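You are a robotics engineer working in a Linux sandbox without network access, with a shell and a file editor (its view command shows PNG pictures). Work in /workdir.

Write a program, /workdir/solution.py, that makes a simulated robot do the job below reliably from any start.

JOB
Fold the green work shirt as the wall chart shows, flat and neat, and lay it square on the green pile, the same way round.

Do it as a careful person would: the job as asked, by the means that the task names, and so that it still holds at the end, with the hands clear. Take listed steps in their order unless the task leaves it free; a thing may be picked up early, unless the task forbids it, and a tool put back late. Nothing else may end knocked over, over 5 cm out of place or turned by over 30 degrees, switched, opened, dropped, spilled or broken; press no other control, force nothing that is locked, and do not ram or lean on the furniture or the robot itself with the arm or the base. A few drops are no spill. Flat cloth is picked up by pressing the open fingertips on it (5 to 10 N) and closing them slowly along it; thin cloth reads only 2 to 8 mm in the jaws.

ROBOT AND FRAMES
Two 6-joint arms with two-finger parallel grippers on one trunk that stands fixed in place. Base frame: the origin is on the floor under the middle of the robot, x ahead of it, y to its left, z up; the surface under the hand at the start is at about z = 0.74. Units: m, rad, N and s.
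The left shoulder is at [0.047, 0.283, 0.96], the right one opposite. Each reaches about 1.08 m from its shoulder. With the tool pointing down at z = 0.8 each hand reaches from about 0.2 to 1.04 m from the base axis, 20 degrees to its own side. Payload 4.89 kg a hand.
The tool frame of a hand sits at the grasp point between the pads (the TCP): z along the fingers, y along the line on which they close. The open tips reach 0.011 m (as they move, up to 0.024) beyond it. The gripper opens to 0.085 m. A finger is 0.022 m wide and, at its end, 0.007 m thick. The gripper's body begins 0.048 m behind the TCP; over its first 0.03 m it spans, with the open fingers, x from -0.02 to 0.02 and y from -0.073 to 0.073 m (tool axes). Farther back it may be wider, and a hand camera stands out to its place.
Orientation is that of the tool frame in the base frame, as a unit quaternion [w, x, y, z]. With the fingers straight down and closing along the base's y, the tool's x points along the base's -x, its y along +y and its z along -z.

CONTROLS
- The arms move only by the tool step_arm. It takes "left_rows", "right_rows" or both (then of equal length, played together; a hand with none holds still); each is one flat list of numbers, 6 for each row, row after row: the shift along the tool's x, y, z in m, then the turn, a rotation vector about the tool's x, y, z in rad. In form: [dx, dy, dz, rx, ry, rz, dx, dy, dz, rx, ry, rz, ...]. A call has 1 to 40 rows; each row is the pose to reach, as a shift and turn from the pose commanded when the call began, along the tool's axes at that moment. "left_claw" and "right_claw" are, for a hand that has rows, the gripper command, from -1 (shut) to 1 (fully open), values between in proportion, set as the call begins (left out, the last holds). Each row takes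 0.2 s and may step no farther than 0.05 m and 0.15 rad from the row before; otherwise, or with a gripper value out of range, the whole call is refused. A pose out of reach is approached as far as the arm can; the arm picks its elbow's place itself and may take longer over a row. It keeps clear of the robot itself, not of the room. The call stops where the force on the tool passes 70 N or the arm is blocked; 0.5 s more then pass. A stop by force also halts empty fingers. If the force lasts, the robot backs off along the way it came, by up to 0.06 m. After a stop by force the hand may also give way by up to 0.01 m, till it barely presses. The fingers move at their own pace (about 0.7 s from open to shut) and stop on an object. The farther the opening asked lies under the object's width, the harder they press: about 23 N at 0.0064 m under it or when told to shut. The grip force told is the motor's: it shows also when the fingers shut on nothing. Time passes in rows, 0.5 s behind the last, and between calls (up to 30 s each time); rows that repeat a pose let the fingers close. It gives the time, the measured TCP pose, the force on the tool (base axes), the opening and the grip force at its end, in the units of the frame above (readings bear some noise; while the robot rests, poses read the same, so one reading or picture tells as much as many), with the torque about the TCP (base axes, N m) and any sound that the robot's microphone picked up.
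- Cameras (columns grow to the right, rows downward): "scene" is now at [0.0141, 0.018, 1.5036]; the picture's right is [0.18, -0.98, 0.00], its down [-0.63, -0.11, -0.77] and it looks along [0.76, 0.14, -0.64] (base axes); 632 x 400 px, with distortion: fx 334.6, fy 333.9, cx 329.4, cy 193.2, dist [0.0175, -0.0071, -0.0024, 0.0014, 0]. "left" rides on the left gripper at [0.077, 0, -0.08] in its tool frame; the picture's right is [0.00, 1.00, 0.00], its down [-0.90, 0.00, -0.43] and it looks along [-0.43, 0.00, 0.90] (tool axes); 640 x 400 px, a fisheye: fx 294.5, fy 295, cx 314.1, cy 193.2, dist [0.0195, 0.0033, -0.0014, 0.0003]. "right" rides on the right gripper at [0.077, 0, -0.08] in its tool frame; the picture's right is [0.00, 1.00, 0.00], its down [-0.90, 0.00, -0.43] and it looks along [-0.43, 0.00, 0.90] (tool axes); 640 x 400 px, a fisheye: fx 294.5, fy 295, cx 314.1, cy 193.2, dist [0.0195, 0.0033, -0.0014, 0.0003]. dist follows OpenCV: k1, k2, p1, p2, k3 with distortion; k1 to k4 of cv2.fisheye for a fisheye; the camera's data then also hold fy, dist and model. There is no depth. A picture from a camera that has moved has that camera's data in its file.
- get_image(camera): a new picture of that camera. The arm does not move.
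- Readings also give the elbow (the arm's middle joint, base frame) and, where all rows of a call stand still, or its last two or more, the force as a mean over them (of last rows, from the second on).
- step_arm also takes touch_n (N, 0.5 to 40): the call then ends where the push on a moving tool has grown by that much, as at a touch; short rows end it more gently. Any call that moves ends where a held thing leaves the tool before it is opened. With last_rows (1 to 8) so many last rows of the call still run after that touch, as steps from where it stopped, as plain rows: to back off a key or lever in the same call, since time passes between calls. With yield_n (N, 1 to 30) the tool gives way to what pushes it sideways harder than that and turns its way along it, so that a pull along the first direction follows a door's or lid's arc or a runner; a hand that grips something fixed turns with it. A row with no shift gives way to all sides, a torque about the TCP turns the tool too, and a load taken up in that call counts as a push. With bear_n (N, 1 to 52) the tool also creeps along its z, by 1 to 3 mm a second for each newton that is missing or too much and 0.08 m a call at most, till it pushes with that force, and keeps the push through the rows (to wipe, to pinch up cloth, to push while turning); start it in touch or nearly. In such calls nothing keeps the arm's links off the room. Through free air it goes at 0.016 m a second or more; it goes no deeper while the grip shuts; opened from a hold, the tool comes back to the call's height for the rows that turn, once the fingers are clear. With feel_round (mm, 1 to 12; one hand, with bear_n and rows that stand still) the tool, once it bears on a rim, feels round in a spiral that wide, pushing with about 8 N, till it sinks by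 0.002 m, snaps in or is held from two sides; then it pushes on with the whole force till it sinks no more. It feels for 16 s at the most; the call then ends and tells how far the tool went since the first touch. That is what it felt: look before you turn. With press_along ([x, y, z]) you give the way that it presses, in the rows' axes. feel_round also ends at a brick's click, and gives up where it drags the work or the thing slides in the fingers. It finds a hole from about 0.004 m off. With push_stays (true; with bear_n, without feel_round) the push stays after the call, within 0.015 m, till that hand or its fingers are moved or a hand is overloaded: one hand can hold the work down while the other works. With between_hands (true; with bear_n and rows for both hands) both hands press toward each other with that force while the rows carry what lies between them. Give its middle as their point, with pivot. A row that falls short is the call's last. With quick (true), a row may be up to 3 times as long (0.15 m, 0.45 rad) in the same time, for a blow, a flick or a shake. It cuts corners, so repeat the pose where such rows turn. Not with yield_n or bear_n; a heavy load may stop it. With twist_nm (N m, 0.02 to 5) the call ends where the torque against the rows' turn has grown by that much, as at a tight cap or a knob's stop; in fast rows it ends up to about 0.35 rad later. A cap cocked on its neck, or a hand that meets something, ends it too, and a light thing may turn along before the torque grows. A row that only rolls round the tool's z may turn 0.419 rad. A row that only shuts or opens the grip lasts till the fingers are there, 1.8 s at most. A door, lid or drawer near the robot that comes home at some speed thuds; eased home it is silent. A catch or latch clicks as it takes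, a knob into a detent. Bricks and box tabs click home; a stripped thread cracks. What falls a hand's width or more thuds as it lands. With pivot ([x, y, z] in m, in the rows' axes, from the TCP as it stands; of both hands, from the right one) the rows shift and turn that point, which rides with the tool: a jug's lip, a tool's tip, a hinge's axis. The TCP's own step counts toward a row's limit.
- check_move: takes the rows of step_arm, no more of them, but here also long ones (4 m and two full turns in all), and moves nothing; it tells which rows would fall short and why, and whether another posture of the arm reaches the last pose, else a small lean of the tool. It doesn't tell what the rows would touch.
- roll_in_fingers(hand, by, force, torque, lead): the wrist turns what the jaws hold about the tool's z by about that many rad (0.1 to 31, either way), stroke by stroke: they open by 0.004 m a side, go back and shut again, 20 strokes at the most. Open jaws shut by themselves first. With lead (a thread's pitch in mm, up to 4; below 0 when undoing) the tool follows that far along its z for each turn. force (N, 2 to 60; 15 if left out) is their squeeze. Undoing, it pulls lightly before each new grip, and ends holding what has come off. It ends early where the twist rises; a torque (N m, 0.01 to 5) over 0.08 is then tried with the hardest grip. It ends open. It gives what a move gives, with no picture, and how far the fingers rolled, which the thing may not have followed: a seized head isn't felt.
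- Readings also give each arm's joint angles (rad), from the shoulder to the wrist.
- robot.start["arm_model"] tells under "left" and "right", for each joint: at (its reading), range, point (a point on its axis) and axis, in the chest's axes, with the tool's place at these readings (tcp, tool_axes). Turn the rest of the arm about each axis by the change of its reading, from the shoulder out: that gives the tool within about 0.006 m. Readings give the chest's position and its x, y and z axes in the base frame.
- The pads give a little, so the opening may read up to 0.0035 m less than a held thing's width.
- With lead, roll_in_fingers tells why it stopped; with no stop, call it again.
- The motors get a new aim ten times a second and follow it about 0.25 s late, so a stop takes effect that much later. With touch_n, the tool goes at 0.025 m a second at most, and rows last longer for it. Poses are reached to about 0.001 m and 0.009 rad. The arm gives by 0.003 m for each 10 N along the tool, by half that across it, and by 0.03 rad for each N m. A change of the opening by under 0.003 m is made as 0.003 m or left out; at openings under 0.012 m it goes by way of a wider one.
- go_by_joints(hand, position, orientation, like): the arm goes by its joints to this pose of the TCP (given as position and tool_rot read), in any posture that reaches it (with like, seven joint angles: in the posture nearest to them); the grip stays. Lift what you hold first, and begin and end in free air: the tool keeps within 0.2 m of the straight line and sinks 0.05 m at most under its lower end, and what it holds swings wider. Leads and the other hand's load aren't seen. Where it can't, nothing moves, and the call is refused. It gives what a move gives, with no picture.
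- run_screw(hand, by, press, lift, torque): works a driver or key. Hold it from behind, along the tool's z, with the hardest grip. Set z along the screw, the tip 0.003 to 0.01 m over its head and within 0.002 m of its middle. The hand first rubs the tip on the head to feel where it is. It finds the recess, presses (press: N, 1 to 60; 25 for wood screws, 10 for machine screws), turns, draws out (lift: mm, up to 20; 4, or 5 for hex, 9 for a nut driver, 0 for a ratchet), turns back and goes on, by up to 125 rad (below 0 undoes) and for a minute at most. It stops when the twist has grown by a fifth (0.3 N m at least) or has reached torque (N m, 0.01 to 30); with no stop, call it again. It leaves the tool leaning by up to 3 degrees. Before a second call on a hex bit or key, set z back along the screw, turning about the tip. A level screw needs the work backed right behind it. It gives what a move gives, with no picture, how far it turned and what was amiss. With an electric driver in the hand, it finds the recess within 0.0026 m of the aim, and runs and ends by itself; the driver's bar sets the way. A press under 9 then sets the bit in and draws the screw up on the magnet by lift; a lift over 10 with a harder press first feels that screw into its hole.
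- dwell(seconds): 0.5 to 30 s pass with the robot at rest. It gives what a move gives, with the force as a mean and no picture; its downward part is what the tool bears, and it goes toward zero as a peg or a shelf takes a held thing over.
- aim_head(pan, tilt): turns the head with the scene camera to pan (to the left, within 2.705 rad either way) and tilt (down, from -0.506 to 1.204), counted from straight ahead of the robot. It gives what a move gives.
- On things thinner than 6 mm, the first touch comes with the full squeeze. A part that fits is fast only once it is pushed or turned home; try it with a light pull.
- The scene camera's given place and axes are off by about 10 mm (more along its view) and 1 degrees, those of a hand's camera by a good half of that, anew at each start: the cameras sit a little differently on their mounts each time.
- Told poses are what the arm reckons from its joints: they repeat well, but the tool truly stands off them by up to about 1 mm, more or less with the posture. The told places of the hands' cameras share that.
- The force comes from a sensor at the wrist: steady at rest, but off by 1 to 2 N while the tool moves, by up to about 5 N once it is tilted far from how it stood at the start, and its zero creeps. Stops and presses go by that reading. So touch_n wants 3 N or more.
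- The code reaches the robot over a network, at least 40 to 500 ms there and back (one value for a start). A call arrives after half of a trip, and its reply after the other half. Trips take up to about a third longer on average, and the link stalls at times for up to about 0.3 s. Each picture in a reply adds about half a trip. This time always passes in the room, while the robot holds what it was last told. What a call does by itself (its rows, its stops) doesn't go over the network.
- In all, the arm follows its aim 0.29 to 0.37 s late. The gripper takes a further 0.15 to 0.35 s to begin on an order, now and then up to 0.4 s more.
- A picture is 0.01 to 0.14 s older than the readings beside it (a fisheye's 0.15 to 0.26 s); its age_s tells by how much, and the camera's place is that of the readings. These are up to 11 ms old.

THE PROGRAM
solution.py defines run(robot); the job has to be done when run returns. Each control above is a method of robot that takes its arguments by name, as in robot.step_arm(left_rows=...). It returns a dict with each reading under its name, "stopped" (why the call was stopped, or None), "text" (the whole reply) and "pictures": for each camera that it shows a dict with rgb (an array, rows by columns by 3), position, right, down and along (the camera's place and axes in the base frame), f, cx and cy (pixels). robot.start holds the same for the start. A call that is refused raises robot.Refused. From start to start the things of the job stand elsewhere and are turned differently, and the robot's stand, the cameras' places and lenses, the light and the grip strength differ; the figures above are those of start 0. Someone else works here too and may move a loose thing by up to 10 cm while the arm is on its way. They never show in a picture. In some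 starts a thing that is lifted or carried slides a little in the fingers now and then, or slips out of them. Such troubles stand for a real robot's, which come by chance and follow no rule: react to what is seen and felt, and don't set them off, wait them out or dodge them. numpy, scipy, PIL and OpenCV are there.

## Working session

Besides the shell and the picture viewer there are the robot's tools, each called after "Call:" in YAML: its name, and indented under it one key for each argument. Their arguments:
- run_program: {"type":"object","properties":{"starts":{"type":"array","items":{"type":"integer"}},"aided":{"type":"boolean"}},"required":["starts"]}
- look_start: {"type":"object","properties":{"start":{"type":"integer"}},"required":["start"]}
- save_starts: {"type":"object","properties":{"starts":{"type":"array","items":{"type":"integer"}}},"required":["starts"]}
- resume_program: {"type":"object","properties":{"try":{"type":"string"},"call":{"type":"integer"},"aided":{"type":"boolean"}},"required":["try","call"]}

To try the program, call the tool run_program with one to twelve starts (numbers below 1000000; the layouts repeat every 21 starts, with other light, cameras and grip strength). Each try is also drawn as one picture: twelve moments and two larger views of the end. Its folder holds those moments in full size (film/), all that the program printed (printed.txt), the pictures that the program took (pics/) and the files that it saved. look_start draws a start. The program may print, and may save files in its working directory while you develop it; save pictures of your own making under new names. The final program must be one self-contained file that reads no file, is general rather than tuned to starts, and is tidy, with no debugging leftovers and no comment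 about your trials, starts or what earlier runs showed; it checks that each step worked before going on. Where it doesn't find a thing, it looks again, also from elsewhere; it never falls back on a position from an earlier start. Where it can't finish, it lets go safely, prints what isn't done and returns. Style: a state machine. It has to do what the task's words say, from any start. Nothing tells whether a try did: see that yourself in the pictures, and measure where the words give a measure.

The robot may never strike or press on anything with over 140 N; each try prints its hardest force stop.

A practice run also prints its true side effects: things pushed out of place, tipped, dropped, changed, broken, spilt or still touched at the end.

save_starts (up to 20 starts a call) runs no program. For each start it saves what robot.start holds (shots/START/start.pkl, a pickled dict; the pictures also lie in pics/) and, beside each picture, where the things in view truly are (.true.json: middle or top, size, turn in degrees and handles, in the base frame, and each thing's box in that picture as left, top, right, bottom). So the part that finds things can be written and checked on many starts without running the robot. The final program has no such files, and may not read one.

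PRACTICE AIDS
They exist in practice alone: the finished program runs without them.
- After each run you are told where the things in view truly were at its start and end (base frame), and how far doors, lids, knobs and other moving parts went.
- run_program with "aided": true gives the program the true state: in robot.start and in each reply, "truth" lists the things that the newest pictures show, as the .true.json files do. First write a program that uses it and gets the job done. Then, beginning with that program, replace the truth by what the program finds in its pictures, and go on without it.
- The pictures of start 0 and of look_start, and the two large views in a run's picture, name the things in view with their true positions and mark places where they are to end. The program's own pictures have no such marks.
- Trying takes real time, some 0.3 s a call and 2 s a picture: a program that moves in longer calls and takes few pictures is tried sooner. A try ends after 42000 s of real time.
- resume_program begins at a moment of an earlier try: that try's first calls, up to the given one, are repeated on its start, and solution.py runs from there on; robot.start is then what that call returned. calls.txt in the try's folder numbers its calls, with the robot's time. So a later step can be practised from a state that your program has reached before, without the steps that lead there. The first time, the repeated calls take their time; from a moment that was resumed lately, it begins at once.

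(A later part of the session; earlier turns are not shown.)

View /workdir/pics/a.png

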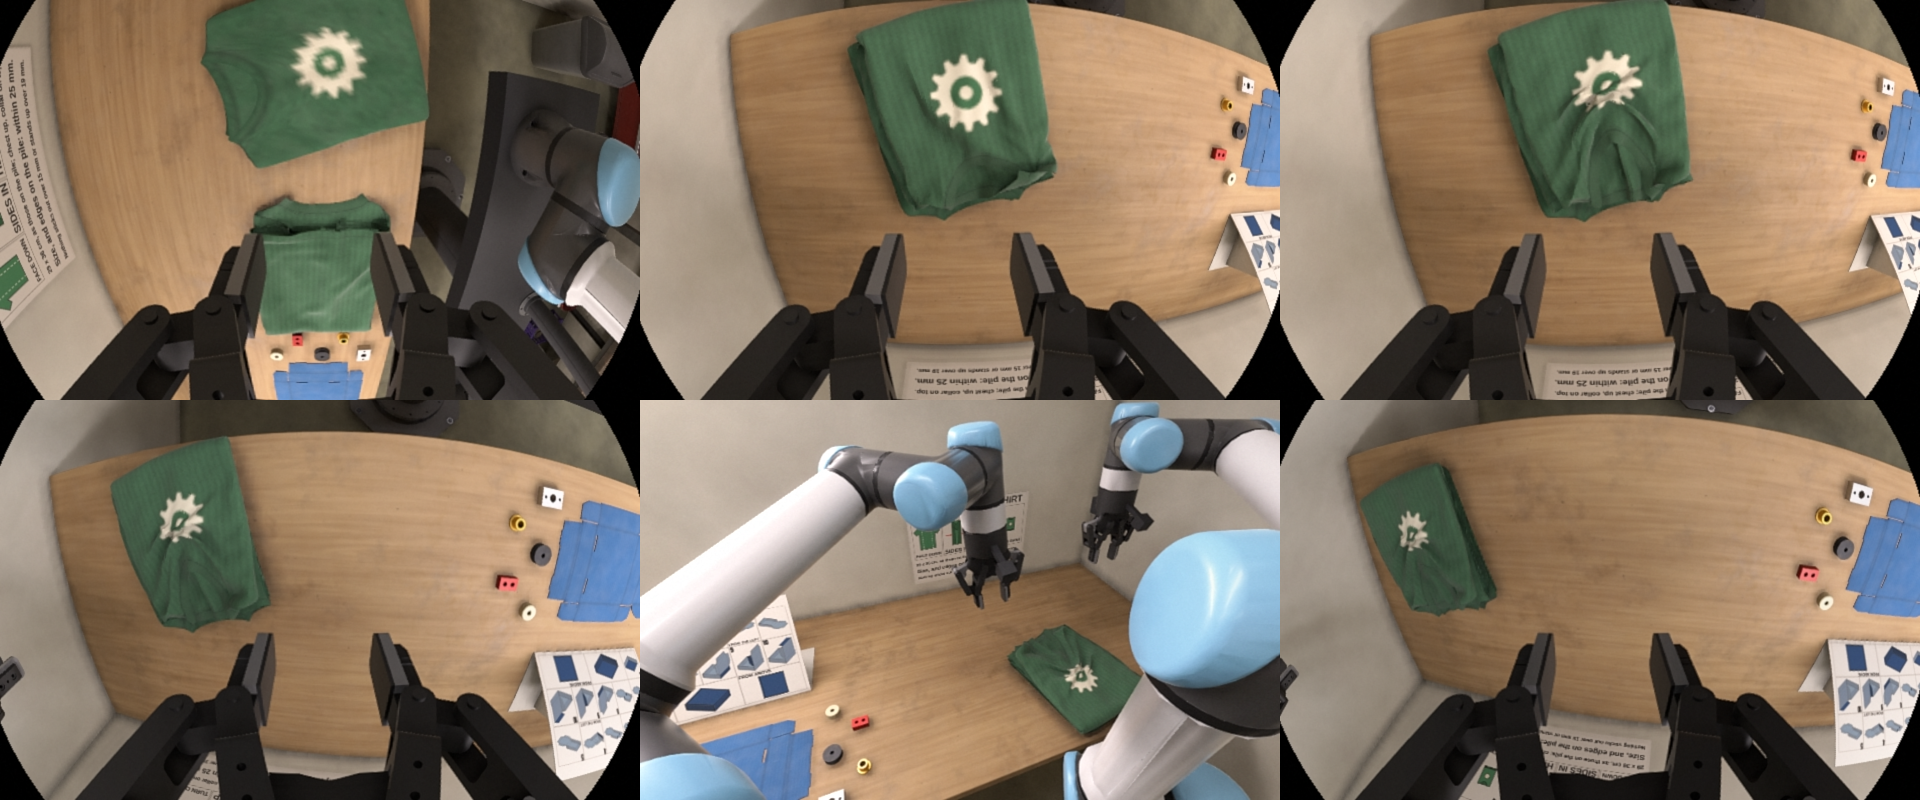

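```bash
cd /workdir/dev && python f3.py 021_start86 021_start97 021_start93 | cut -c1-250; cat /workdir/runs/021_start86/calls.txt | sed -n 95,125p | cut -c1-200
```

```text
021_start86
   82 turn_o fold [-0.067  0.199] sh [0.271 0.018] neck [0.054 0.256] z-0.033 hem [0.028 0.142] mid 0.103 top 0.006  l [-0.027  0.307] z-0.007 F[ 1.1  2.9 14.6] w0.0083 r [0.192 0.245] z-0.010 F[0.5 1.  7.8] w0.0083
   83 turn_o fold [-0.017  0.229] sh [0.26  0.007] neck [0.102 0.481] z0.340 hem [0.079 0.184] mid 0.116 top 0.377  l [0.02  0.538] z0.368 F[ 0.7 -0.3 -1.1] w0.0076 r [0.229 0.459] z0.372 F[-0.7  1.1 -0.6] w0.0072
   84 turn_o fold [-0.036 -0.151] sh [-0.113  0.01 ] neck [-0.097  0.21 ] z0.341 hem [-0.093 -0.039] mid -0.073 top 0.378  l [-0.122  0.307] z0.368 F[-0.2 -0.8 -1.3] w0.0076 r [-0.017  0.109] z0.372 F[ 0.3  0.8 -1.1] w0.0072
   85 turn_o fold [-0.242 -0.288] sh [-0.271 -0.22 ] neck [-0.265  0.023] z0.328 hem [-0.229 -0.249] mid -0.246 top 0.345  l [-0.226  0.122] z0.325 F[-0.5 -2.9 -3.1] w0.0072 r [-0.252 -0.11 ] z0.340 F[ 0.2  1.5 -0.8] w0.0068
   86 turn_o fold [-0.051 -0.215] sh [-0.035 -0.191] neck [-0.08   0.022] z0.201 hem [-0.054 -0.058] mid -0.099 top 0.230  l [-0.046  0.124] z0.212 F[-1.2 -2.9 -1.6] w0.0072 r [-0.059 -0.115] z0.215 F[ 0.3  1.2 -1. ] w0.0068
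   87 turn_o fold [-0.178 -0.164] sh [0.104 0.121] neck [0.08  0.023] z0.052 hem [0.111 0.099] mid -0.029 top 0.072  l [0.11  0.126] z0.050 F[-2.3 -2.8 -0.5] w0.0072 r [ 0.107 -0.114] z0.050 F[ 0.2  0.7 -0.4] w0.0068
   88 draw_c fold [-0.178 -0.164] sh [0.129 0.144] neck [0.14  0.019] z0.026 hem [0.141 0.11 ] mid -0.027 top 0.050  l [0.161 0.19 ] z0.176 F[-1.1 -0.8  0. ] w0.0454 r [ 0.146 -0.134] z0.178 F[-0.4  0.3 -0.1] w0.0446
   93 draw_c fold [-0.178 -0.164] sh [0.129 0.144] neck [0.146 0.025] z0.012 hem [0.136 0.11 ] mid -0.027 top 0.050  r [0.144 0.02 ] z0.020 F[-0.7  0.3  6.3] w0.0706
   94 draw_c fold [-0.178 -0.163] sh [0.13  0.145] neck [0.154 0.011] z0.015 hem [0.149 0.111] mid -0.026 top 0.049  r [0.158 0.002] z0.019 F[-2.6  2.6  5.1] w0.0706
   95 smooth fold [-0.178 -0.163] sh [0.129 0.145] neck [0.152 0.014] z0.012 hem [0.149 0.11 ] mid -0.026 top 0.052  r [0.086 0.   ] z0.065 F[-0.5 -0.2 -0.6] w0.0457
   96 smooth fold [-0.179 -0.164] sh [0.131 0.146] neck [0.148 0.017] z0.005 hem [0.145 0.11 ] mid -0.030 top 0.050  r [-0.03   0.001] z0.039 F[ 0.9  0.  -0.2] w0.0457
   97 smooth fold [-0.179 -0.164] sh [0.131 0.146] neck [0.148 0.017] z0.005 hem [0.145 0.11 ] mid -0.030 top 0.051  r [-0.03  0.  ] z0.036 F[0.5 0.2 1.1] w0.0457
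   98 smooth fold [-0.179 -0.164] sh [0.131 0.146] neck [0.148 0.017] z0.004 hem [0.145 0.11 ] mid -0.029 top 0.046  r [-0.085  0.   ] z0.037 F[0.2 0.2 0.3] w0.0457
   99 smooth fold [-0.178 -0.164] sh [0.131 0.146] neck [0.148 0.017] z0.004 hem [0.145 0.11 ] mid -0.029 top 0.046  r [-0.085  0.   ] z0.035 F[0.7 0.1 0.1] w0.0457
   100 smooth fold [-0.178 -0.164] sh [0.131 0.146] neck [0.148 0.017] z0.004 hem [0.145 0.11 ] mid -0.029 top 0.046  r [-0.13  0.  ] z0.038 F[0.  0.1 0.3] w0.0457
   101 smooth fold [-0.178 -0.164] sh [0.131 0.146] neck [0.148 0.017] z0.004 hem [0.145 0.11 ] mid -0.029 top 0.046  r [-0.13  0.  ] z0.034 F[0.  0.5 0.8] w0.0457
   102 smooth fold [-0.177 -0.162] sh [0.131 0.146] neck [0.148 0.017] z0.005 hem [0.145 0.11 ] mid -0.029 top 0.046  l [-0.031  0.121] z0.034 F[-0.6 -2.9  3.1] w0.0457 r [-0.03 -0.11] z0.035 F[-0.4 -0.1  1.1] w0.0457
   103 smooth fold [-0.176 -0.162] sh [0.131 0.146] neck [0.148 0.017] z0.005 hem [0.145 0.11 ] mid -0.028 top 0.046  l [-0.031  0.12 ] z0.033 F[-1.7  0.1  5.9] w0.0457 r [-0.029 -0.11 ] z0.033 F[-0.5 -0.1  1.7] w0.0457
   104 smooth fold [-0.176 -0.162] sh [0.131 0.146] neck [0.148 0.017] z0.005 hem [0.145 0.11 ] mid -0.029 top 0.046  l [-0.094  0.138] z0.028 F[-1.1  2.4 13.2] w0.0457 r [-0.095 -0.118] z0.034 F[0.  0.1 0.4] w0.0457
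   105 smooth fold [-0.176 -0.162] sh [0.13  0.146] neck [0.148 0.017] z0.005 hem [0.145 0.11 ] mid -0.029 top 0.046  l [-0.094  0.138] z0.028 F[-1.5  1.4 12.7] w0.0457 r [-0.095 -0.118] z0.031 F[-0.3 -0.2  0.8] w0.0457
   106 smooth fold [-0.178 -0.163] sh [0.13  0.146] neck [0.148 0.017] z0.005 hem [0.145 0.11 ] mid -0.029 top 0.046  l [-0.12   0.108] z0.028 F[-0.6 -1.2 18.9] w0.0457 r [-0.12  -0.089] z0.035 F[ 0.2 -0.3  1.8] w0.0457
   107 smooth fold [-0.178 -0.163] sh [0.13  0.146] neck [0.148 0.017] z0.005 hem [0.145 0.11 ] mid -0.029 top 0.046  l [-0.12   0.108] z0.028 F[ 0.2 -0.8 18.3] w0.0454 r [-0.12  -0.088] z0.034 F[ 0.1 -0.4  3.4] w0.0457
   108 smooth fold [-0.178 -0.163] sh [0.131 0.146] neck [0.148 0.017] z0.005 hem [0.145 0.11 ] mid -0.029 top 0.046  l [-0.123  0.131] z0.054 F[-1.4 -2.7 -0.6] w0.0446 r [-0.124 -0.112] z0.073 F[-0.2  0.7 -0.3] w0.0457
   109 smooth fold [-0.178 -0.162] sh [0.13  0.146] neck [0.148 0.018] z0.005 hem [0.145 0.11 ] mid -0.029 top 0.046  l [-0.116  0.134] z0.034 F[ 1.3 -6.9 13. ] w0.0454 r [-0.125 -0.118] z0.035 F[-0.   0.3 -0.2] w0.0457
   110 smooth fold [-0.178 -0.162] sh [0.13  0.145] neck [0.148 0.018] z0.005 hem [0.145 0.11 ] mid -0.029 top 0.046  l [-0.115  0.133] z0.033 F[ 3.6 -3.9 13.9] w0.0457 r [-0.125 -0.118] z0.033 F[-0.1  0.1 -0.2] w0.0457
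021_start97
   73 turn_o fold [-0.176 -0.082] sh [0.098 0.171] neck [-0.046  0.261] z-0.022 hem [-0.071  0.083] mid 0.002 top 0.016  l [-0.129  0.301] z-0.009 F[2.1 0.6 6.5] w0.0076 r [0.087 0.244] z-0.008 F[-0.8  0.4  8.4] w0.0076
   74 turn_o fold [-0.113 -0.088] sh [0.15  0.178] neck [0.017 0.516] z0.355 hem [-0.023  0.149] mid 0.034 top 0.372  l [-0.071  0.557] z0.371 F[ 2.1 -0.8 -1.6] w0.0071 r [0.149 0.499] z0.370 F[-1.4  0.7 -0.5] w0.0071
   75 turn_o fold [-0.096 -0.037] sh [-0.205 -0.18 ] neck [-0.14   0.207] z0.356 hem [-0.114 -0.062] mid -0.118 top 0.373  l [-0.166  0.296] z0.371 F[ 0.9 -0.1 -1.5] w0.0067 r [-0.063  0.104] z0.372 F[-0.4  0.1 -0.7] w0.0071
   76 turn_o fold [-0.238 -0.297] sh [-0.195 -0.288] neck [-0.264  0.025] z0.329 hem [-0.203 -0.252] mid -0.244 top 0.346  l [-0.242  0.127] z0.337 F[ 0.1 -1.   0.5] w0.0067 r [-0.25 -0.11] z0.342 F[-0.1  2.1 -0.6] w0.0067
   77 turn_o fold [-0.058 -0.22 ] sh [-0.211 -0.046] neck [-0.072  0.02 ] z0.200 hem [-0.016 -0.06 ] mid -0.105 top 0.216  l [-0.051  0.119] z0.214 F[-0.5 -1.6  0.1] w0.0063 r [-0.056 -0.109] z0.213 F[-0.3  2.2  0.3] w0.0067
   78 turn_o fold [-0.189 -0.167] sh [0.093 0.108] neck [0.086 0.022] z0.049 hem [0.124 0.096] mid -0.031 top 0.063  l [0.106 0.125] z0.050 F[-0.3 -2.2  1.9] w0.0067 r [ 0.107 -0.109] z0.048 F[-0.9  3.2  1.2] w0.0067
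   79 draw_c fold [-0.189 -0.168] sh [0.104 0.147] neck [0.141 0.018] z0.002 hem [0.129 0.107] mid -0.030 top 0.056  l [0.148 0.187] z0.175 F[0.5 0.4 0.6] w0.0447 r [ 0.144 -0.129] z0.176 F[-0.7  0.4  0. ] w0.0447
   84 smooth fold [-0.188 -0.168] sh [0.103 0.147] neck [0.141 0.018] z0.002 hem [0.129 0.107] mid -0.030 top 0.057  r [-0.031 -0.   ] z0.038 F[-0.1  0.4  0.6] w0.0447
   85 smooth fold [-0.188 -0.168] sh [0.103 0.147] neck [0.141 0.018] z0.002 hem [0.128 0.107] mid -0.030 top 0.058  r [-0.03 -0.  ] z0.035 F[-0.2  0.2  0.7] w0.0447
   86 smooth fold [-0.188 -0.168] sh [0.103 0.147] neck [0.141 0.018] z0.002 hem [0.129 0.107] mid -0.030 top 0.057  r [-0.085 -0.   ] z0.038 F[ 0.1 -0.1 -0.2] w0.0447
   87 smooth fold [-0.188 -0.168] sh [0.103 0.147] neck [0.141 0.018] z0.002 hem [0.129 0.107] mid -0.030 top 0.057  r [-0.085  0.001] z0.034 F[-0.4 -0.4  0.9] w0.0447
   88 smooth fold [-0.189 -0.168] sh [0.103 0.147] neck [0.141 0.018] z0.002 hem [0.129 0.107] mid -0.030 top 0.056  r [-0.131  0.   ] z0.039 F[-0.2  0.1  0.6] w0.0447
   89 smooth fold [-0.188 -0.168] sh [0.103 0.147] neck [0.141 0.018] z0.002 hem [0.129 0.107] mid -0.030 top 0.057  r [-0.13  0.  ] z0.035 F[-0.3  0.   0.2] w0.0447
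   90 smooth fold [-0.187 -0.167] sh [0.104 0.147] neck [0.141 0.018] z0.002 hem [0.128 0.105] mid -0.030 top 0.051  l [-0.031  0.112] z0.035 F[ 0.5 -0.3  0.4] w0.0447 r [-0.03  -0.106] z0.035 F[-0.2 -0.7  2.2] w0.0447
   91 smooth fold [-0.186 -0.167] sh [0.104 0.146] neck [0.141 0.018] z0.002 hem [0.128 0.104] mid -0.030 top 0.051  l [-0.031  0.112] z0.033 F[0.9 0.2 2.3] w0.0447 r [-0.03  -0.106] z0.033 F[-0.3 -0.5  2.7] w0.0447
   92 smooth fold [-0.188 -0.166] sh [0.101 0.147] neck [0.141 0.017] z0.002 hem [0.128 0.104] mid -0.031 top 0.038  l [-0.095  0.119] z0.035 F[ 1.1 -0.1  0.7] w0.0447 r [-0.095 -0.114] z0.035 F[ 0.3 -0.5  2.9] w0.0447
   93 smooth fold [-0.189 -0.165] sh [0.101 0.147] neck [0.141 0.017] z0.002 hem [0.128 0.104] mid -0.031 top 0.037  l [-0.095  0.119] z0.031 F[ 1.  -0.3  3. ] w0.0447 r [-0.095 -0.115] z0.033 F[0.3 0.1 4.8] w0.0447
   94 smooth fold [-0.189 -0.168] sh [0.101 0.147] neck [0.141 0.017] z0.002 hem [0.128 0.104] mid -0.031 top 0.036  l [-0.12   0.099] z0.033 F[1.5 0.4 4.3] w0.0447 r [-0.119 -0.088] z0.034 F[-0.1 -0.7  2. ] w0.0447
   95 smooth fold [-0.189 -0.165] sh [0.101 0.147] neck [0.141 0.017] z0.002 hem [0.128 0.104] mid -0.031 top 0.036  l [-0.12   0.099] z0.032 F[0.6 1.2 5.7] w0.0447 r [-0.12  -0.089] z0.033 F[0.  0.1 3.6] w0.0447
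   96 smooth fold [-0.193 -0.169] sh [0.101 0.138] neck [0.14  0.017] z0.002 hem [0.127 0.103] mid -0.032 top 0.042  l [-0.125  0.127] z0.032 F[0.1 0.9 3.5] w0.0447 r [-0.125 -0.114] z0.036 F[-0.5  1.1  3.5] w0.0447
   97 smooth fold [-0.193 -0.169] sh [0.101 0.138] neck [0.14  0.016] z0.002 hem [0.127 0.103] mid -0.032 top 0.042  l [-0.125  0.126] z0.031 F[-0.   2.6  7. ] w0.0447 r [-0.125 -0.115] z0.034 F[-0.2  1.5  5.6] w0.0447
021_start93
   93 turn_o fold [-0.011  0.221] sh [0.306 0.059] neck [0.11  0.214] z-0.037 hem [0.047 0.202] mid 0.154 top 0.003  l [0.015 0.259] z-0.019 F[-0.5 -0.5  6.2] w0.0736 r [0.227 0.212] z-0.019 F[-1.9 -0.5  7.6] w0.0736
   94 turn_o fold [-0.013  0.195] sh [0.302 0.054] neck [0.115 0.22 ] z-0.017 hem [0.053 0.198] mid 0.150 top 0.006  l [0.015 0.257] z-0.007 F[ 0.7 -0.6  8.6] w0.0056 r [0.229 0.212] z-0.009 F[-1.2  0.5 13.3] w0.0081
   95 turn_o fold [0.268 0.02 ] sh [0.279 0.023] neck [0.146 0.447] z0.360 hem [0.087 0.219] mid 0.154 top 0.384  l [0.05  0.494] z0.371 F[ 0.2  0.4 -0.5] w0.0052 r [0.254 0.427] z0.369 F[-0.2  0.5 -0.5] w0.0078
   96 turn_o fold [-0.009 -0.162] sh [-0.122  0.037] neck [-0.07   0.189] z0.364 hem [-0.094 -0.022] mid -0.061 top 0.386  l [-0.109  0.289] z0.369 F[-0.5  0.1 -1.1] w0.0052 r [-0.007  0.101] z0.369 F[-0.3  0.5 -0.9] w0.0078
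   97 turn_o fold [-0.254 -0.173] sh [-0.206 -0.275] neck [-0.248  0.009] z0.333 hem [-0.216 -0.241] mid -0.235 top 0.349  l [-0.224  0.12 ] z0.327 F[-1.2 -3.2 -1.3] w0.0052 r [-0.251 -0.108] z0.338 F[ 0.1  1.7 -0.8] w0.0078
   98 turn_o fold [-0.051 -0.194] sh [-0.209 -0.047] neck [-0.064  0.009] z0.212 hem [-0.05  -0.058] mid -0.102 top 0.236  l [-0.046  0.122] z0.211 F[-1.  -2.4 -1.4] w0.0052 r [-0.055 -0.109] z0.215 F[-0.3  1.8  0.1] w0.0078
   99 turn_o fold [-0.159 -0.177] sh [0.099 0.106] neck [0.092 0.01 ] z0.057 hem [0.101 0.055] mid -0.031 top 0.076  l [0.106 0.124] z0.048 F[-1.2 -3.4 -1.6] w0.0052 r [ 0.11 -0.11] z0.049 F[-0.6  2.3  0.8] w0.0078
   100 draw_c fold [-0.16  -0.179] sh [0.126 0.15 ] neck [0.129 0.013] z0.007 hem [0.15  0.053] mid -0.031 top 0.048  l [0.144 0.201] z0.175 F[ 0.4 -0.2 -0.9] w0.0451 r [ 0.141 -0.134] z0.177 F[ 0.   0.  -0.3] w0.0455
   105 draw_c fold [-0.16  -0.179] sh [0.126 0.15 ] neck [0.129 0.012] z0.007 hem [0.15  0.053] mid -0.031 top 0.048  r [0.129 0.013] z0.020 F[-1.2  1.   6. ] w0.0707
   106 draw_c fold [-0.159 -0.168] sh [0.174 0.159] neck [ 0.152 -0.001] z0.007 hem [0.165 0.058] mid -0.023 top 0.048  r [ 0.158 -0.003] z0.019 F[-3.5  1.6  3.9] w0.0707
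   107 smooth fold [-0.159 -0.169] sh [0.129 0.16 ] neck [0.147 0.   ] z0.009 hem [0.16  0.057] mid -0.024 top 0.048  r [-0.029 -0.   ] z0.037 F[0.4 0.5 1.2] w0.0455
   108 smooth fold [-0.159 -0.168] sh [0.129 0.16 ] neck [0.147 0.   ] z0.009 hem [0.16  0.057] mid -0.024 top 0.048  r [-0.029 -0.   ] z0.035 F[0.  0.3 1.6] w0.0455
   109 smooth fold [-0.159 -0.169] sh [0.129 0.16 ] neck [0.147 0.   ] z0.009 hem [0.16  0.057] mid -0.024 top 0.048  r [-0.086 -0.   ] z0.038 F[-0.1 -0.1  1.1] w0.0455
   110 smooth fold [-0.159 -0.169] sh [0.129 0.16 ] neck [0.147 0.   ] z0.009 hem [0.16  0.057] mid -0.024 top 0.048  r [-0.085  0.   ] z0.036 F[-0.1  0.2  2.2] w0.0455
   111 smooth fold [-0.159 -0.169] sh [0.129 0.16 ] neck [0.147 0.   ] z0.009 hem [0.16  0.057] mid -0.024 top 0.048  r [-0.13   0.001] z0.038 F[-0.4  0.5  0.5] w0.0455
   112 smooth fold [-0.159 -0.169] sh [0.129 0.16 ] neck [0.147 0.   ] z0.009 hem [0.16  0.057] mid -0.024 top 0.048  r [-0.13  0.  ] z0.036 F[-0.7  0.4  2.4] w0.0455
   113 smooth fold [-0.158 -0.166] sh [0.129 0.159] neck [0.147 0.   ] z0.008 hem [0.159 0.057] mid -0.023 top 0.047  l [-0.03   0.118] z0.034 F[-0.5 -0.1  0.9] w0.0451 r [-0.03  -0.111] z0.035 F[-0.4 -0.4  2.7] w0.0455
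   114 smooth fold [-0.158 -0.165] sh [0.129 0.159] neck [0.147 0.   ] z0.008 hem [0.159 0.057] mid -0.022 top 0.046  l [-0.03   0.117] z0.032 F[-0.9  1.2  3. ] w0.0451 r [-0.03  -0.111] z0.034 F[ 0.4 -0.3  4.4] w0.0455
   115 smooth fold [-0.16  -0.166] sh [0.129 0.159] neck [0.146 0.001] z0.009 hem [0.158 0.057] mid -0.024 top 0.048  l [-0.094  0.135] z0.028 F[ 0.6 -0.3  2.3] w0.0451 r [-0.095 -0.117] z0.034 F[ 0.9 -0.5  2.6] w0.0455
   116 smooth fold [-0.161 -0.166] sh [0.129 0.159] neck [0.146 0.001] z0.010 hem [0.158 0.057] mid -0.024 top 0.048  l [-0.094  0.133] z0.028 F[-0.3  1.6  3.5] w0.0451 r [-0.095 -0.118] z0.033 F[ 0.8 -0.   4.1] w0.0455
   117 smooth fold [-0.163 -0.172] sh [0.124 0.151] neck [0.14  0.002] z0.030 hem [0.152 0.051] mid -0.029 top 0.067  l [-0.122  0.108] z0.025 F[-1.5  0.3  5.1] w0.0455 r [-0.12  -0.089] z0.034 F[-1.7  0.3  2. ] w0.0451
   118 smooth fold [-0.164 -0.173] sh [0.121 0.148] neck [0.138 0.002] z0.037 hem [0.149 0.049] mid -0.031 top 0.074  l [-0.121  0.107] z0.024 F[-0.9  0.8  3.7] w0.0455 r [-0.12  -0.089] z0.032 F[-1.2  0.9  3.6] w0.0455
   119 smooth fold [-0.162 -0.17 ] sh [0.127 0.152] neck [0.142 0.005] z0.020 hem [0.155 0.054] mid -0.027 top 0.056  l [-0.125  0.137] z0.023 F[-1.1  0.2  2. ] w0.0451 r [-0.125 -0.118] z0.034 F[-0.3  0.1  2.3] w0.0451
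   120 smooth fold [-0.163 -0.17 ] sh [0.125 0.15 ] neck [0.139 0.004] z0.027 hem [0.152 0.052] mid -0.029 top 0.062  l [-0.126  0.135] z0.021 F[-1.   1.4  1.7] w0.0451 r [-0.126 -0.118] z0.032 F[-1.1  0.2  2.8] w0.0451
95 183.0 s step_arm
96 184.1 s step_arm
97 185.0 s step_arm
98 186.5 s step_arm
99 187.4 s step_arm
100 188.7 s step_arm
101 189.6 s step_arm
102 192.5 s step_arm
103 193.4 s step_arm
104 195.0 s step_arm
105 195.9 s step_arm
106 197.4 s step_arm
107 198.3 s step_arm
108 200.0 s step_arm
109 201.0 s step_arm
110 201.9 s step_arm
111 204.1 s step_arm
112 205.9 s step_arm
113 206.0 s get_image
114 206.2 s get_image
115 206.3 s get_image
116 208.7 s step_arm
117 208.8 s get_image
118 210.1 s step_arm
119 210.2 s get_image
120 211.6 s step_arm
121 211.7 s get_image
122 213.8 s step_arm
123 215.9 s step_arm
124 218.0 s step_arm
125 219.9 s step_arm
```

```bash
cd /workdir/dev && python hm.py 021_start85,021_start89,021_start97,021_start94,021_start92,021_start96,021_start95,021_start104,021_start98 "dict(cols=6,z=1.15)"
```

```text
021_start85 [126, 128, 130] top 0.041 mean z 0.012 pct 5/50/95/99 [0.013 0.018 0.028 0.033] conf 0.54
021_start89 [106, 108, 110] top 0.041 mean z 0.012 pct 5/50/95/99 [0.011 0.022 0.029 0.033] conf 0.62
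021_start97 [104, 106, 108] top 0.041 mean z 0.013 pct 5/50/95/99 [0.005 0.018 0.03  0.033] conf 0.54
021_start94 [109, 111, 113] top 0.036 mean z 0.013 pct 5/50/95/99 [0.008 0.024 0.035 0.038] conf 0.53
021_start92 [121, 123, 125] top 0.035 mean z 0.012 pct 5/50/95/99 [0.014 0.022 0.028 0.032] conf 0.62
021_start96 [117, 119, 121] top 0.035 mean z 0.012 pct 5/50/95/99 [0.013 0.02  0.028 0.03 ] conf 0.53
021_start95 [130, 132, 134] top 0.033 mean z 0.012 pct 5/50/95/99 [0.01  0.022 0.03  0.036] conf 0.45
021_start104 [118, 120, 122] top 0.033 mean z 0.012 pct 5/50/95/99 [0.011 0.023 0.035 0.077] conf 0.41
021_start98 [106, 108, 110] top 0.031 mean z 0.012 pct 5/50/95/99 [0.011 0.02  0.026 0.029] conf 0.52
```

```bash
cd /workdir && for r in 93 85; do echo == $r; awk '/^#[0-9]+ (fetch_pile|return_pile)/{p=1} /^#[0-9]+ (measure_packet|turn_over|check)/{p=0} p' runs/021_start$r/log.txt | grep -v "green work" | cut -c1-330; done
```

```text
== 93
#72 fetch_pile step_arm rows=6 {'quick': True} t=141.1 wall=7995 stopped=None
     left [0.5495, 0.3486, 1.1833] F [-0.1, 0.5, 0.7] w 0.0451
#73 fetch_pile step_arm rows=8 {'quick': True, 'right_claw': 1.0} t=143.6 wall=7999 stopped=None
     right [0.7465, -0.8407, 1.0077] F [-0.3, -0.3, -0.1] w 0.0847
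#74 fetch_pile step_arm rows=7 {'quick': True, 'right_claw': 1.0} t=146.0 wall=8004 stopped=None
     right [0.774, -0.9694, 0.7603] F [-1.3, 0.1, -0.1] w 0.0847
#75 fetch_pile step_arm rows=8 {} t=148.4 wall=8014 stopped=None
     right [0.768, -0.8357, 0.7616] F [-0.9, -2.7, 1.2] w 0.0847
#76 fetch_pile step_arm rows=8 {} t=150.8 wall=8026 stopped=None
     right [0.7617, -0.7018, 0.7614] F [-0.5, -2.6, 0.9] w 0.0847
#77 fetch_pile step_arm rows=5 {'right_claw': 1.0} t=152.6 wall=8030 stopped=None
     right [0.7629, -0.7309, 0.9228] F [-0.3, 0.2, -0.9] w 0.0847
===== measure_packet 152.6
#83 fetch_pile step_arm rows=6 {'quick': True} t=160.0 wall=8050 stopped=None
     left [0.55, 0.3483, 1.1828] F [-0.5, 0.1, 0.3] w 0.0451
#84 fetch_pile step_arm rows=9 {'quick': True, 'right_claw': 1.0} t=162.6 wall=8055 stopped=None
     right [0.9605, -0.5297, 0.7614] F [-0.6, 0.0, 0.0] w 0.0847
#85 fetch_pile step_arm rows=7 {} t=164.8 wall=8065 stopped=None
     right [0.8326, -0.5415, 0.7612] F [2.1, 0.5, 1.6] w 0.0847
#86 fetch_pile step_arm rows=6 {} t=166.8 wall=8076 stopped=None
     right [0.7214, -0.5519, 0.761] F [1.3, 0.0, -0.2] w 0.0847
#87 fetch_pile step_arm rows=5 {'right_claw': 1.0} t=168.8 wall=8081 stopped=None
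     right [0.7511, -0.5492, 0.9231] F [-0.6, -0.1, -0.6] w 0.0847
===== measure_packet 168.8
#132 return_pile step_arm rows=6 {'quick': True} t=238.5 wall=10668 stopped=None
     left [0.5485, 0.3489, 1.1832] F [0.0, 0.4, 0.2] w 0.0451
#133 return_pile step_arm rows=8 {'quick': True, 'right_claw': 1.0} t=241.1 wall=10672 stopped=None
     right [0.5242, -0.4572, 0.9786] F [-0.5, 0.1, -0.4] w 0.0851
#134 return_pile step_arm rows=7 {'quick': True, 'right_claw': 1.0} t=243.3 wall=10675 stopped=None
     right [0.4942, -0.392, 0.7588] F [-0.7, 1.1, 0.3] w 0.0851
#135 return_pile step_arm rows=8 {} t=245.7 wall=10740 stopped=None
     right [0.5137, -0.529, 0.7617] F [-1.6, 7.5, 7.5] w 0.0866
#136 return_pile step_arm rows=8 {} t=248.1 wall=10828 stopped=None
     right [0.5318, -0.6624, 0.7656] F [-3.1, 12.5, 17.1] w 0.0877
#137 return_pile step_arm rows=5 {'right_claw': 1.0} t=249.4 wall=10844 stopped=stopped in row 3 (right hand): the held thing left the tool; the commanded pose is now the measured one
     right [0.5287, -0.6408, 0.8338] F [-0.6, 0.8, -1.1] w 0.0851
#138 return_pile step_arm rows=2 {'right_claw': 1.0} t=251.5 wall=10847 stopped=None
     right [0.5296, -0.6344, 0.9202] F [-1.3, 0.7, -0.8] w 0.0851
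#139 return_pile step_arm rows=10 {'quick': True, 'left_claw': 0.0588235294117645, 'right_claw': 0.0588235294117645} t=254.3 wall=10853 stopped=None
     left [0.3776, -0.2621, 1.1817] F [-0.2, 0.1, -0.8] w 0.0451
     right [0.5572, -0.8271, 1.183] F [-0.6, 0.4, -0.6] w 0.0451
#140 return_pile get_image rows=0 {'camera': 'left'} t=None wall=10856 stopped=None
#141 return_pile get_image rows=0 {'camera': 'right'} t=None wall=10859 stopped=None
     T {'name': 'folded green shirt', 'centre': [0.56, -0.814, 0.769], 'size': [0.286, 0.372, 0.02], 'yaw': -83.0, 'tilt': 0, 'foot_top_z': [0.76, 0.779]}
     T {'name': 'folded green shirt', 'centre': [0.575, -0.795, 0.749], 'size': [0.286, 0.372, 0.02], 'yaw': -86.0, 'tilt': 0, 'foot_top_z': [0.736, 0.762]}
===== return_pile 254.3
#142 return_pile step_arm rows=8 {'quick': True} t=257.2 wall=10864 stopped=None
     left [0.5517, 0.3478, 1.1831] F [-0.2, 0.0, 0.4] w 0.0451
#143 return_pile step_arm rows=9 {'quick': True, 'right_claw': 1.0} t=259.8 wall=10870 stopped=None
     right [0.3396, -0.8502, 0.7586] F [-0.6, 0.5, 0.1] w 0.0851
#144 return_pile step_arm rows=7 {} t=262.1 wall=10911 stopped=None
     right [0.4606, -0.8317, 0.7617] F [-7.3, -1.4, 7.7] w 0.0866
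#145 return_pile step_arm rows=6 {} t=264.1 wall=10959 stopped=None
     right [0.5618, -0.8165, 0.7647] F [-10.4, -2.3, 14.6] w 0.0881
#146 return_pile step_arm rows=5 {'right_claw': 1.0} t=265.3 wall=10973 stopped=stopped in row 3 (right hand): the held thing left the tool; the commanded pose is now the measured one
     right [0.5399, -0.819, 0.8335] F [-0.2, 0.4, -1.3] w 0.0851
#147 return_pile step_arm rows=2 {'right_claw': 1.0} t=266.5 wall=10975 stopped=None
     right [0.5337, -0.8195, 0.9199] F [-0.4, 0.4, -1.3] w 0.0851
#148 return_pile step_arm rows=8 {'quick': True, 'left_claw': 0.0588235294117645, 'right_claw': 0.0588235294117645} t=268.9 wall=10979 stopped=None
     left [0.4979, -0.1909, 1.181] F [0.1, 0.3, -0.7] w 0.0451
     right [0.7339, -0.766, 1.1828] F [-0.2, 0.1, -0.6] w 0.0451
#149 return_pile get_image rows=0 {'camera': 'left'} t=None wall=10981 stopped=None
#150 return_pile get_image rows=0 {'camera': 'right'} t=None wall=10983 stopped=None
     T {'name': 'folded green shirt', 'centre': [0.755, -0.778, 0.769], 'size': [0.286, 0.372, 0.02], 'yaw': -78.0, 'tilt': 0, 'foot_top_z': [0.76, 0.779]}
     T {'name': 'folded green shirt', 'centre': [0.742, -0.757, 0.749], 'size': [0.286, 0.372, 0.02], 'yaw': -82.0, 'tilt': 0, 'foot_top_z': [0.736, 0.762]}
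===== return_pile 268.9
== 85
#73 fetch_pile step_arm rows=4 {'quick': True} t=137.6 wall=7960 stopped=None
     left [0.5504, 0.348, 1.1833] F [-0.8, -0.1, -0.3] w 0.0445
#74 fetch_pile step_arm rows=8 {'quick': True, 'right_claw': 1.0} t=140.0 wall=7965 stopped=None
     right [0.7194, -0.8009, 1.008] F [-0.1, -0.1, 0.4] w 0.0851
#75 fetch_pile step_arm rows=7 {'quick': True, 'right_claw': 1.0} t=142.3 wall=7969 stopped=None
     right [0.7408, -0.9305, 0.7607] F [-0.7, -1.6, -0.3] w 0.0851
#76 fetch_pile step_arm rows=8 {} t=145.6 wall=7981 stopped=None
     right [0.7504, -0.7945, 0.761] F [-0.6, -1.2, -0.4] w 0.0851
#77 fetch_pile step_arm rows=8 {} t=148.0 wall=7991 stopped=None
     right [0.759, -0.6565, 0.7609] F [-0.4, -3.1, -0.2] w 0.0851
#78 fetch_pile step_arm rows=5 {'right_claw': 1.0} t=150.7 wall=7998 stopped=None
     right [0.7581, -0.6857, 0.9225] F [-0.2, -1.5, -0.6] w 0.0851
===== measure_packet 150.7
#84 fetch_pile step_arm rows=4 {'quick': True} t=157.3 wall=8016 stopped=None
     left [0.5493, 0.3485, 1.1832] F [-0.3, -0.2, 0.0] w 0.0445
#85 fetch_pile step_arm rows=9 {'quick': True, 'right_claw': 1.0} t=159.8 wall=8020 stopped=None
     right [0.975, -0.5049, 0.7619] F [-1.3, -0.6, -0.4] w 0.0851
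#86 fetch_pile step_arm rows=8 {} t=162.2 wall=8031 stopped=None
     right [0.8456, -0.5025, 0.7611] F [1.7, -1.4, 0.0] w 0.0851
#87 fetch_pile step_arm rows=8 {} t=164.6 wall=8044 stopped=None
     right [0.7168, -0.5006, 0.7616] F [1.9, -1.0, -0.5] w 0.0851
#88 fetch_pile step_arm rows=5 {'right_claw': 1.0} t=166.4 wall=8048 stopped=None
     right [0.7462, -0.5007, 0.9228] F [-0.5, -1.2, -0.8] w 0.0851
===== measure_packet 166.4
#131 return_pile step_arm rows=6 {'quick': True} t=229.5 wall=10327 stopped=None
     left [0.5491, 0.3483, 1.1829] F [-0.3, -0.2, -0.1] w 0.0448
#132 return_pile step_arm rows=8 {'quick': True, 'right_claw': 1.0} t=231.9 wall=10331 stopped=None
     right [0.5354, -0.3862, 0.9787] F [-0.9, -3.2, -0.9] w 0.0851
#133 return_pile step_arm rows=7 {'quick': True, 'right_claw': 1.0} t=234.1 wall=10336 stopped=None
     right [0.5136, -0.3182, 0.7587] F [-0.1, -2.5, -0.1] w 0.0851
#134 return_pile step_arm rows=8 {} t=236.5 wall=10423 stopped=None
     right [0.5165, -0.4591, 0.7617] F [-1.1, 4.8, 7.9] w 0.0863
#135 return_pile step_arm rows=8 {} t=238.8 wall=10541 stopped=None
     right [0.5181, -0.5978, 0.7634] F [-0.5, 6.7, 12.3] w 0.0882
#136 return_pile step_arm rows=5 {'right_claw': 1.0} t=240.2 wall=10601 stopped=stopped in row 3 (right hand): the held thing left the tool; the commanded pose is now the measured one
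     right [0.5181, -0.5765, 0.834] F [-0.3, -2.4, -0.6] w 0.0851
#137 return_pile step_arm rows=2 {'right_claw': 1.0} t=241.3 wall=10615 stopped=None
     right [0.5181, -0.5702, 0.9198] F [-0.1, -2.8, -0.4] w 0.0851
#138 return_pile step_arm rows=10 {'quick': True, 'left_claw': 0.0588235294117645, 'right_claw': 0.0588235294117645} t=244.2 wall=10619 stopped=None
     left [0.3758, -0.2648, 1.1812] F [-0.2, -0.2, 0.0] w 0.0448
     right [0.5229, -0.765, 1.1832] F [-0.4, -1.2, 0.0] w 0.0452
#139 return_pile get_image rows=0 {'camera': 'left'} t=None wall=10621 stopped=None
#140 return_pile get_image rows=0 {'camera': 'right'} t=None wall=10622 stopped=None
     T {'name': 'folded green shirt', 'centre': [0.521, -0.751, 0.769], 'size': [0.286, 0.372, 0.02], 'yaw': -89.0, 'tilt': 0, 'foot_top_z': [0.76, 0.779]}
     T {'name': 'folded green shirt', 'centre': [0.538, -0.74, 0.749], 'size': [0.286, 0.372, 0.02], 'yaw': -90.0, 'tilt': 0, 'foot_top_z': [0.736, 0.762]}
===== return_pile 244.2
#141 return_pile step_arm rows=8 {'quick': True} t=246.8 wall=10626 stopped=None
     left [0.5509, 0.3483, 1.1842] F [0.2, 0.3, -0.4] w 0.0448
#142 return_pile step_arm rows=8 {'quick': True, 'right_claw': 1.0} t=249.2 wall=10632 stopped=None
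     right [0.3861, -0.761, 1.0093] F [-2.1, -1.7, -0.3] w 0.0851
#143 return_pile step_arm rows=7 {'quick': True, 'right_claw': 1.0} t=251.4 wall=10636 stopped=None
     right [0.2981, -0.7596, 0.7585] F [-1.5, -1.1, -1.0] w 0.0851
#144 return_pile step_arm rows=7 {} t=253.6 wall=10698 stopped=None
     right [0.4326, -0.7555, 0.7632] F [-10.5, -1.9, 11.1] w 0.0866
#145 return_pile step_arm rows=6 {} t=255.5 wall=10770 stopped=None
     right [0.5469, -0.7521, 0.7674] F [-16.5, -2.8, 20.9] w 0.0882
#146 return_pile step_arm rows=5 {'right_claw': 1.0} t=256.8 wall=10805 stopped=stopped in row 3 (right hand): the held thing left the tool; the commanded pose is now the measured one
     right [0.5256, -0.7522, 0.8337] F [-1.2, -0.7, -1.1] w 0.0851
#147 return_pile step_arm rows=2 {'right_claw': 1.0} t=258.0 wall=10807 stopped=None
     right [0.52, -0.7517, 0.9198] F [-1.5, -1.5, -1.5] w 0.0851
#148 return_pile step_arm rows=7 {'left_claw': 0.0588235294117645, 'quick': True, 'right_claw': 0.0588235294117645} t=260.3 wall=10811 stopped=None
     left [0.5251, 0.0375, 1.183] F [-0.3, 0.0, 0.7] w 0.0448
     right [0.6583, -0.7462, 1.0745] F [-0.3, -2.0, -0.3] w 0.0452
#149 return_pile step_arm rows=7 {'left_claw': 0.0588235294117645, 'quick': True, 'right_claw': 0.0588235294117645} t=262.5 wall=10816 stopped=None
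     left [0.507, -0.1854, 1.181] F [0.0, -1.0, -0.3] w 0.0448
     right [0.7475, -0.7393, 1.1827] F [-1.3, -1.9, -0.8] w 0.0452
#150 return_pile get_image rows=0 {'camera': 'left'} t=None wall=10818 stopped=None
#151 return_pile get_image rows=0 {'camera': 'right'} t=None wall=10819 stopped=None
     T {'name': 'folded green shirt', 'centre': [0.744, -0.743, 0.769], 'size': [0.286, 0.372, 0.02], 'yaw': -87.0, 'tilt': 0, 'foot_top_z': [0.76, 0.779]}
     T {'name': 'folded green shirt', 'centre': [0.727, -0.731, 0.749], 'size': [0.286, 0.372, 0.02], 'yaw': -89.0, 'tilt': 0, 'foot_top_z': [0.736, 0.762]}
===== return_pile 262.5
```

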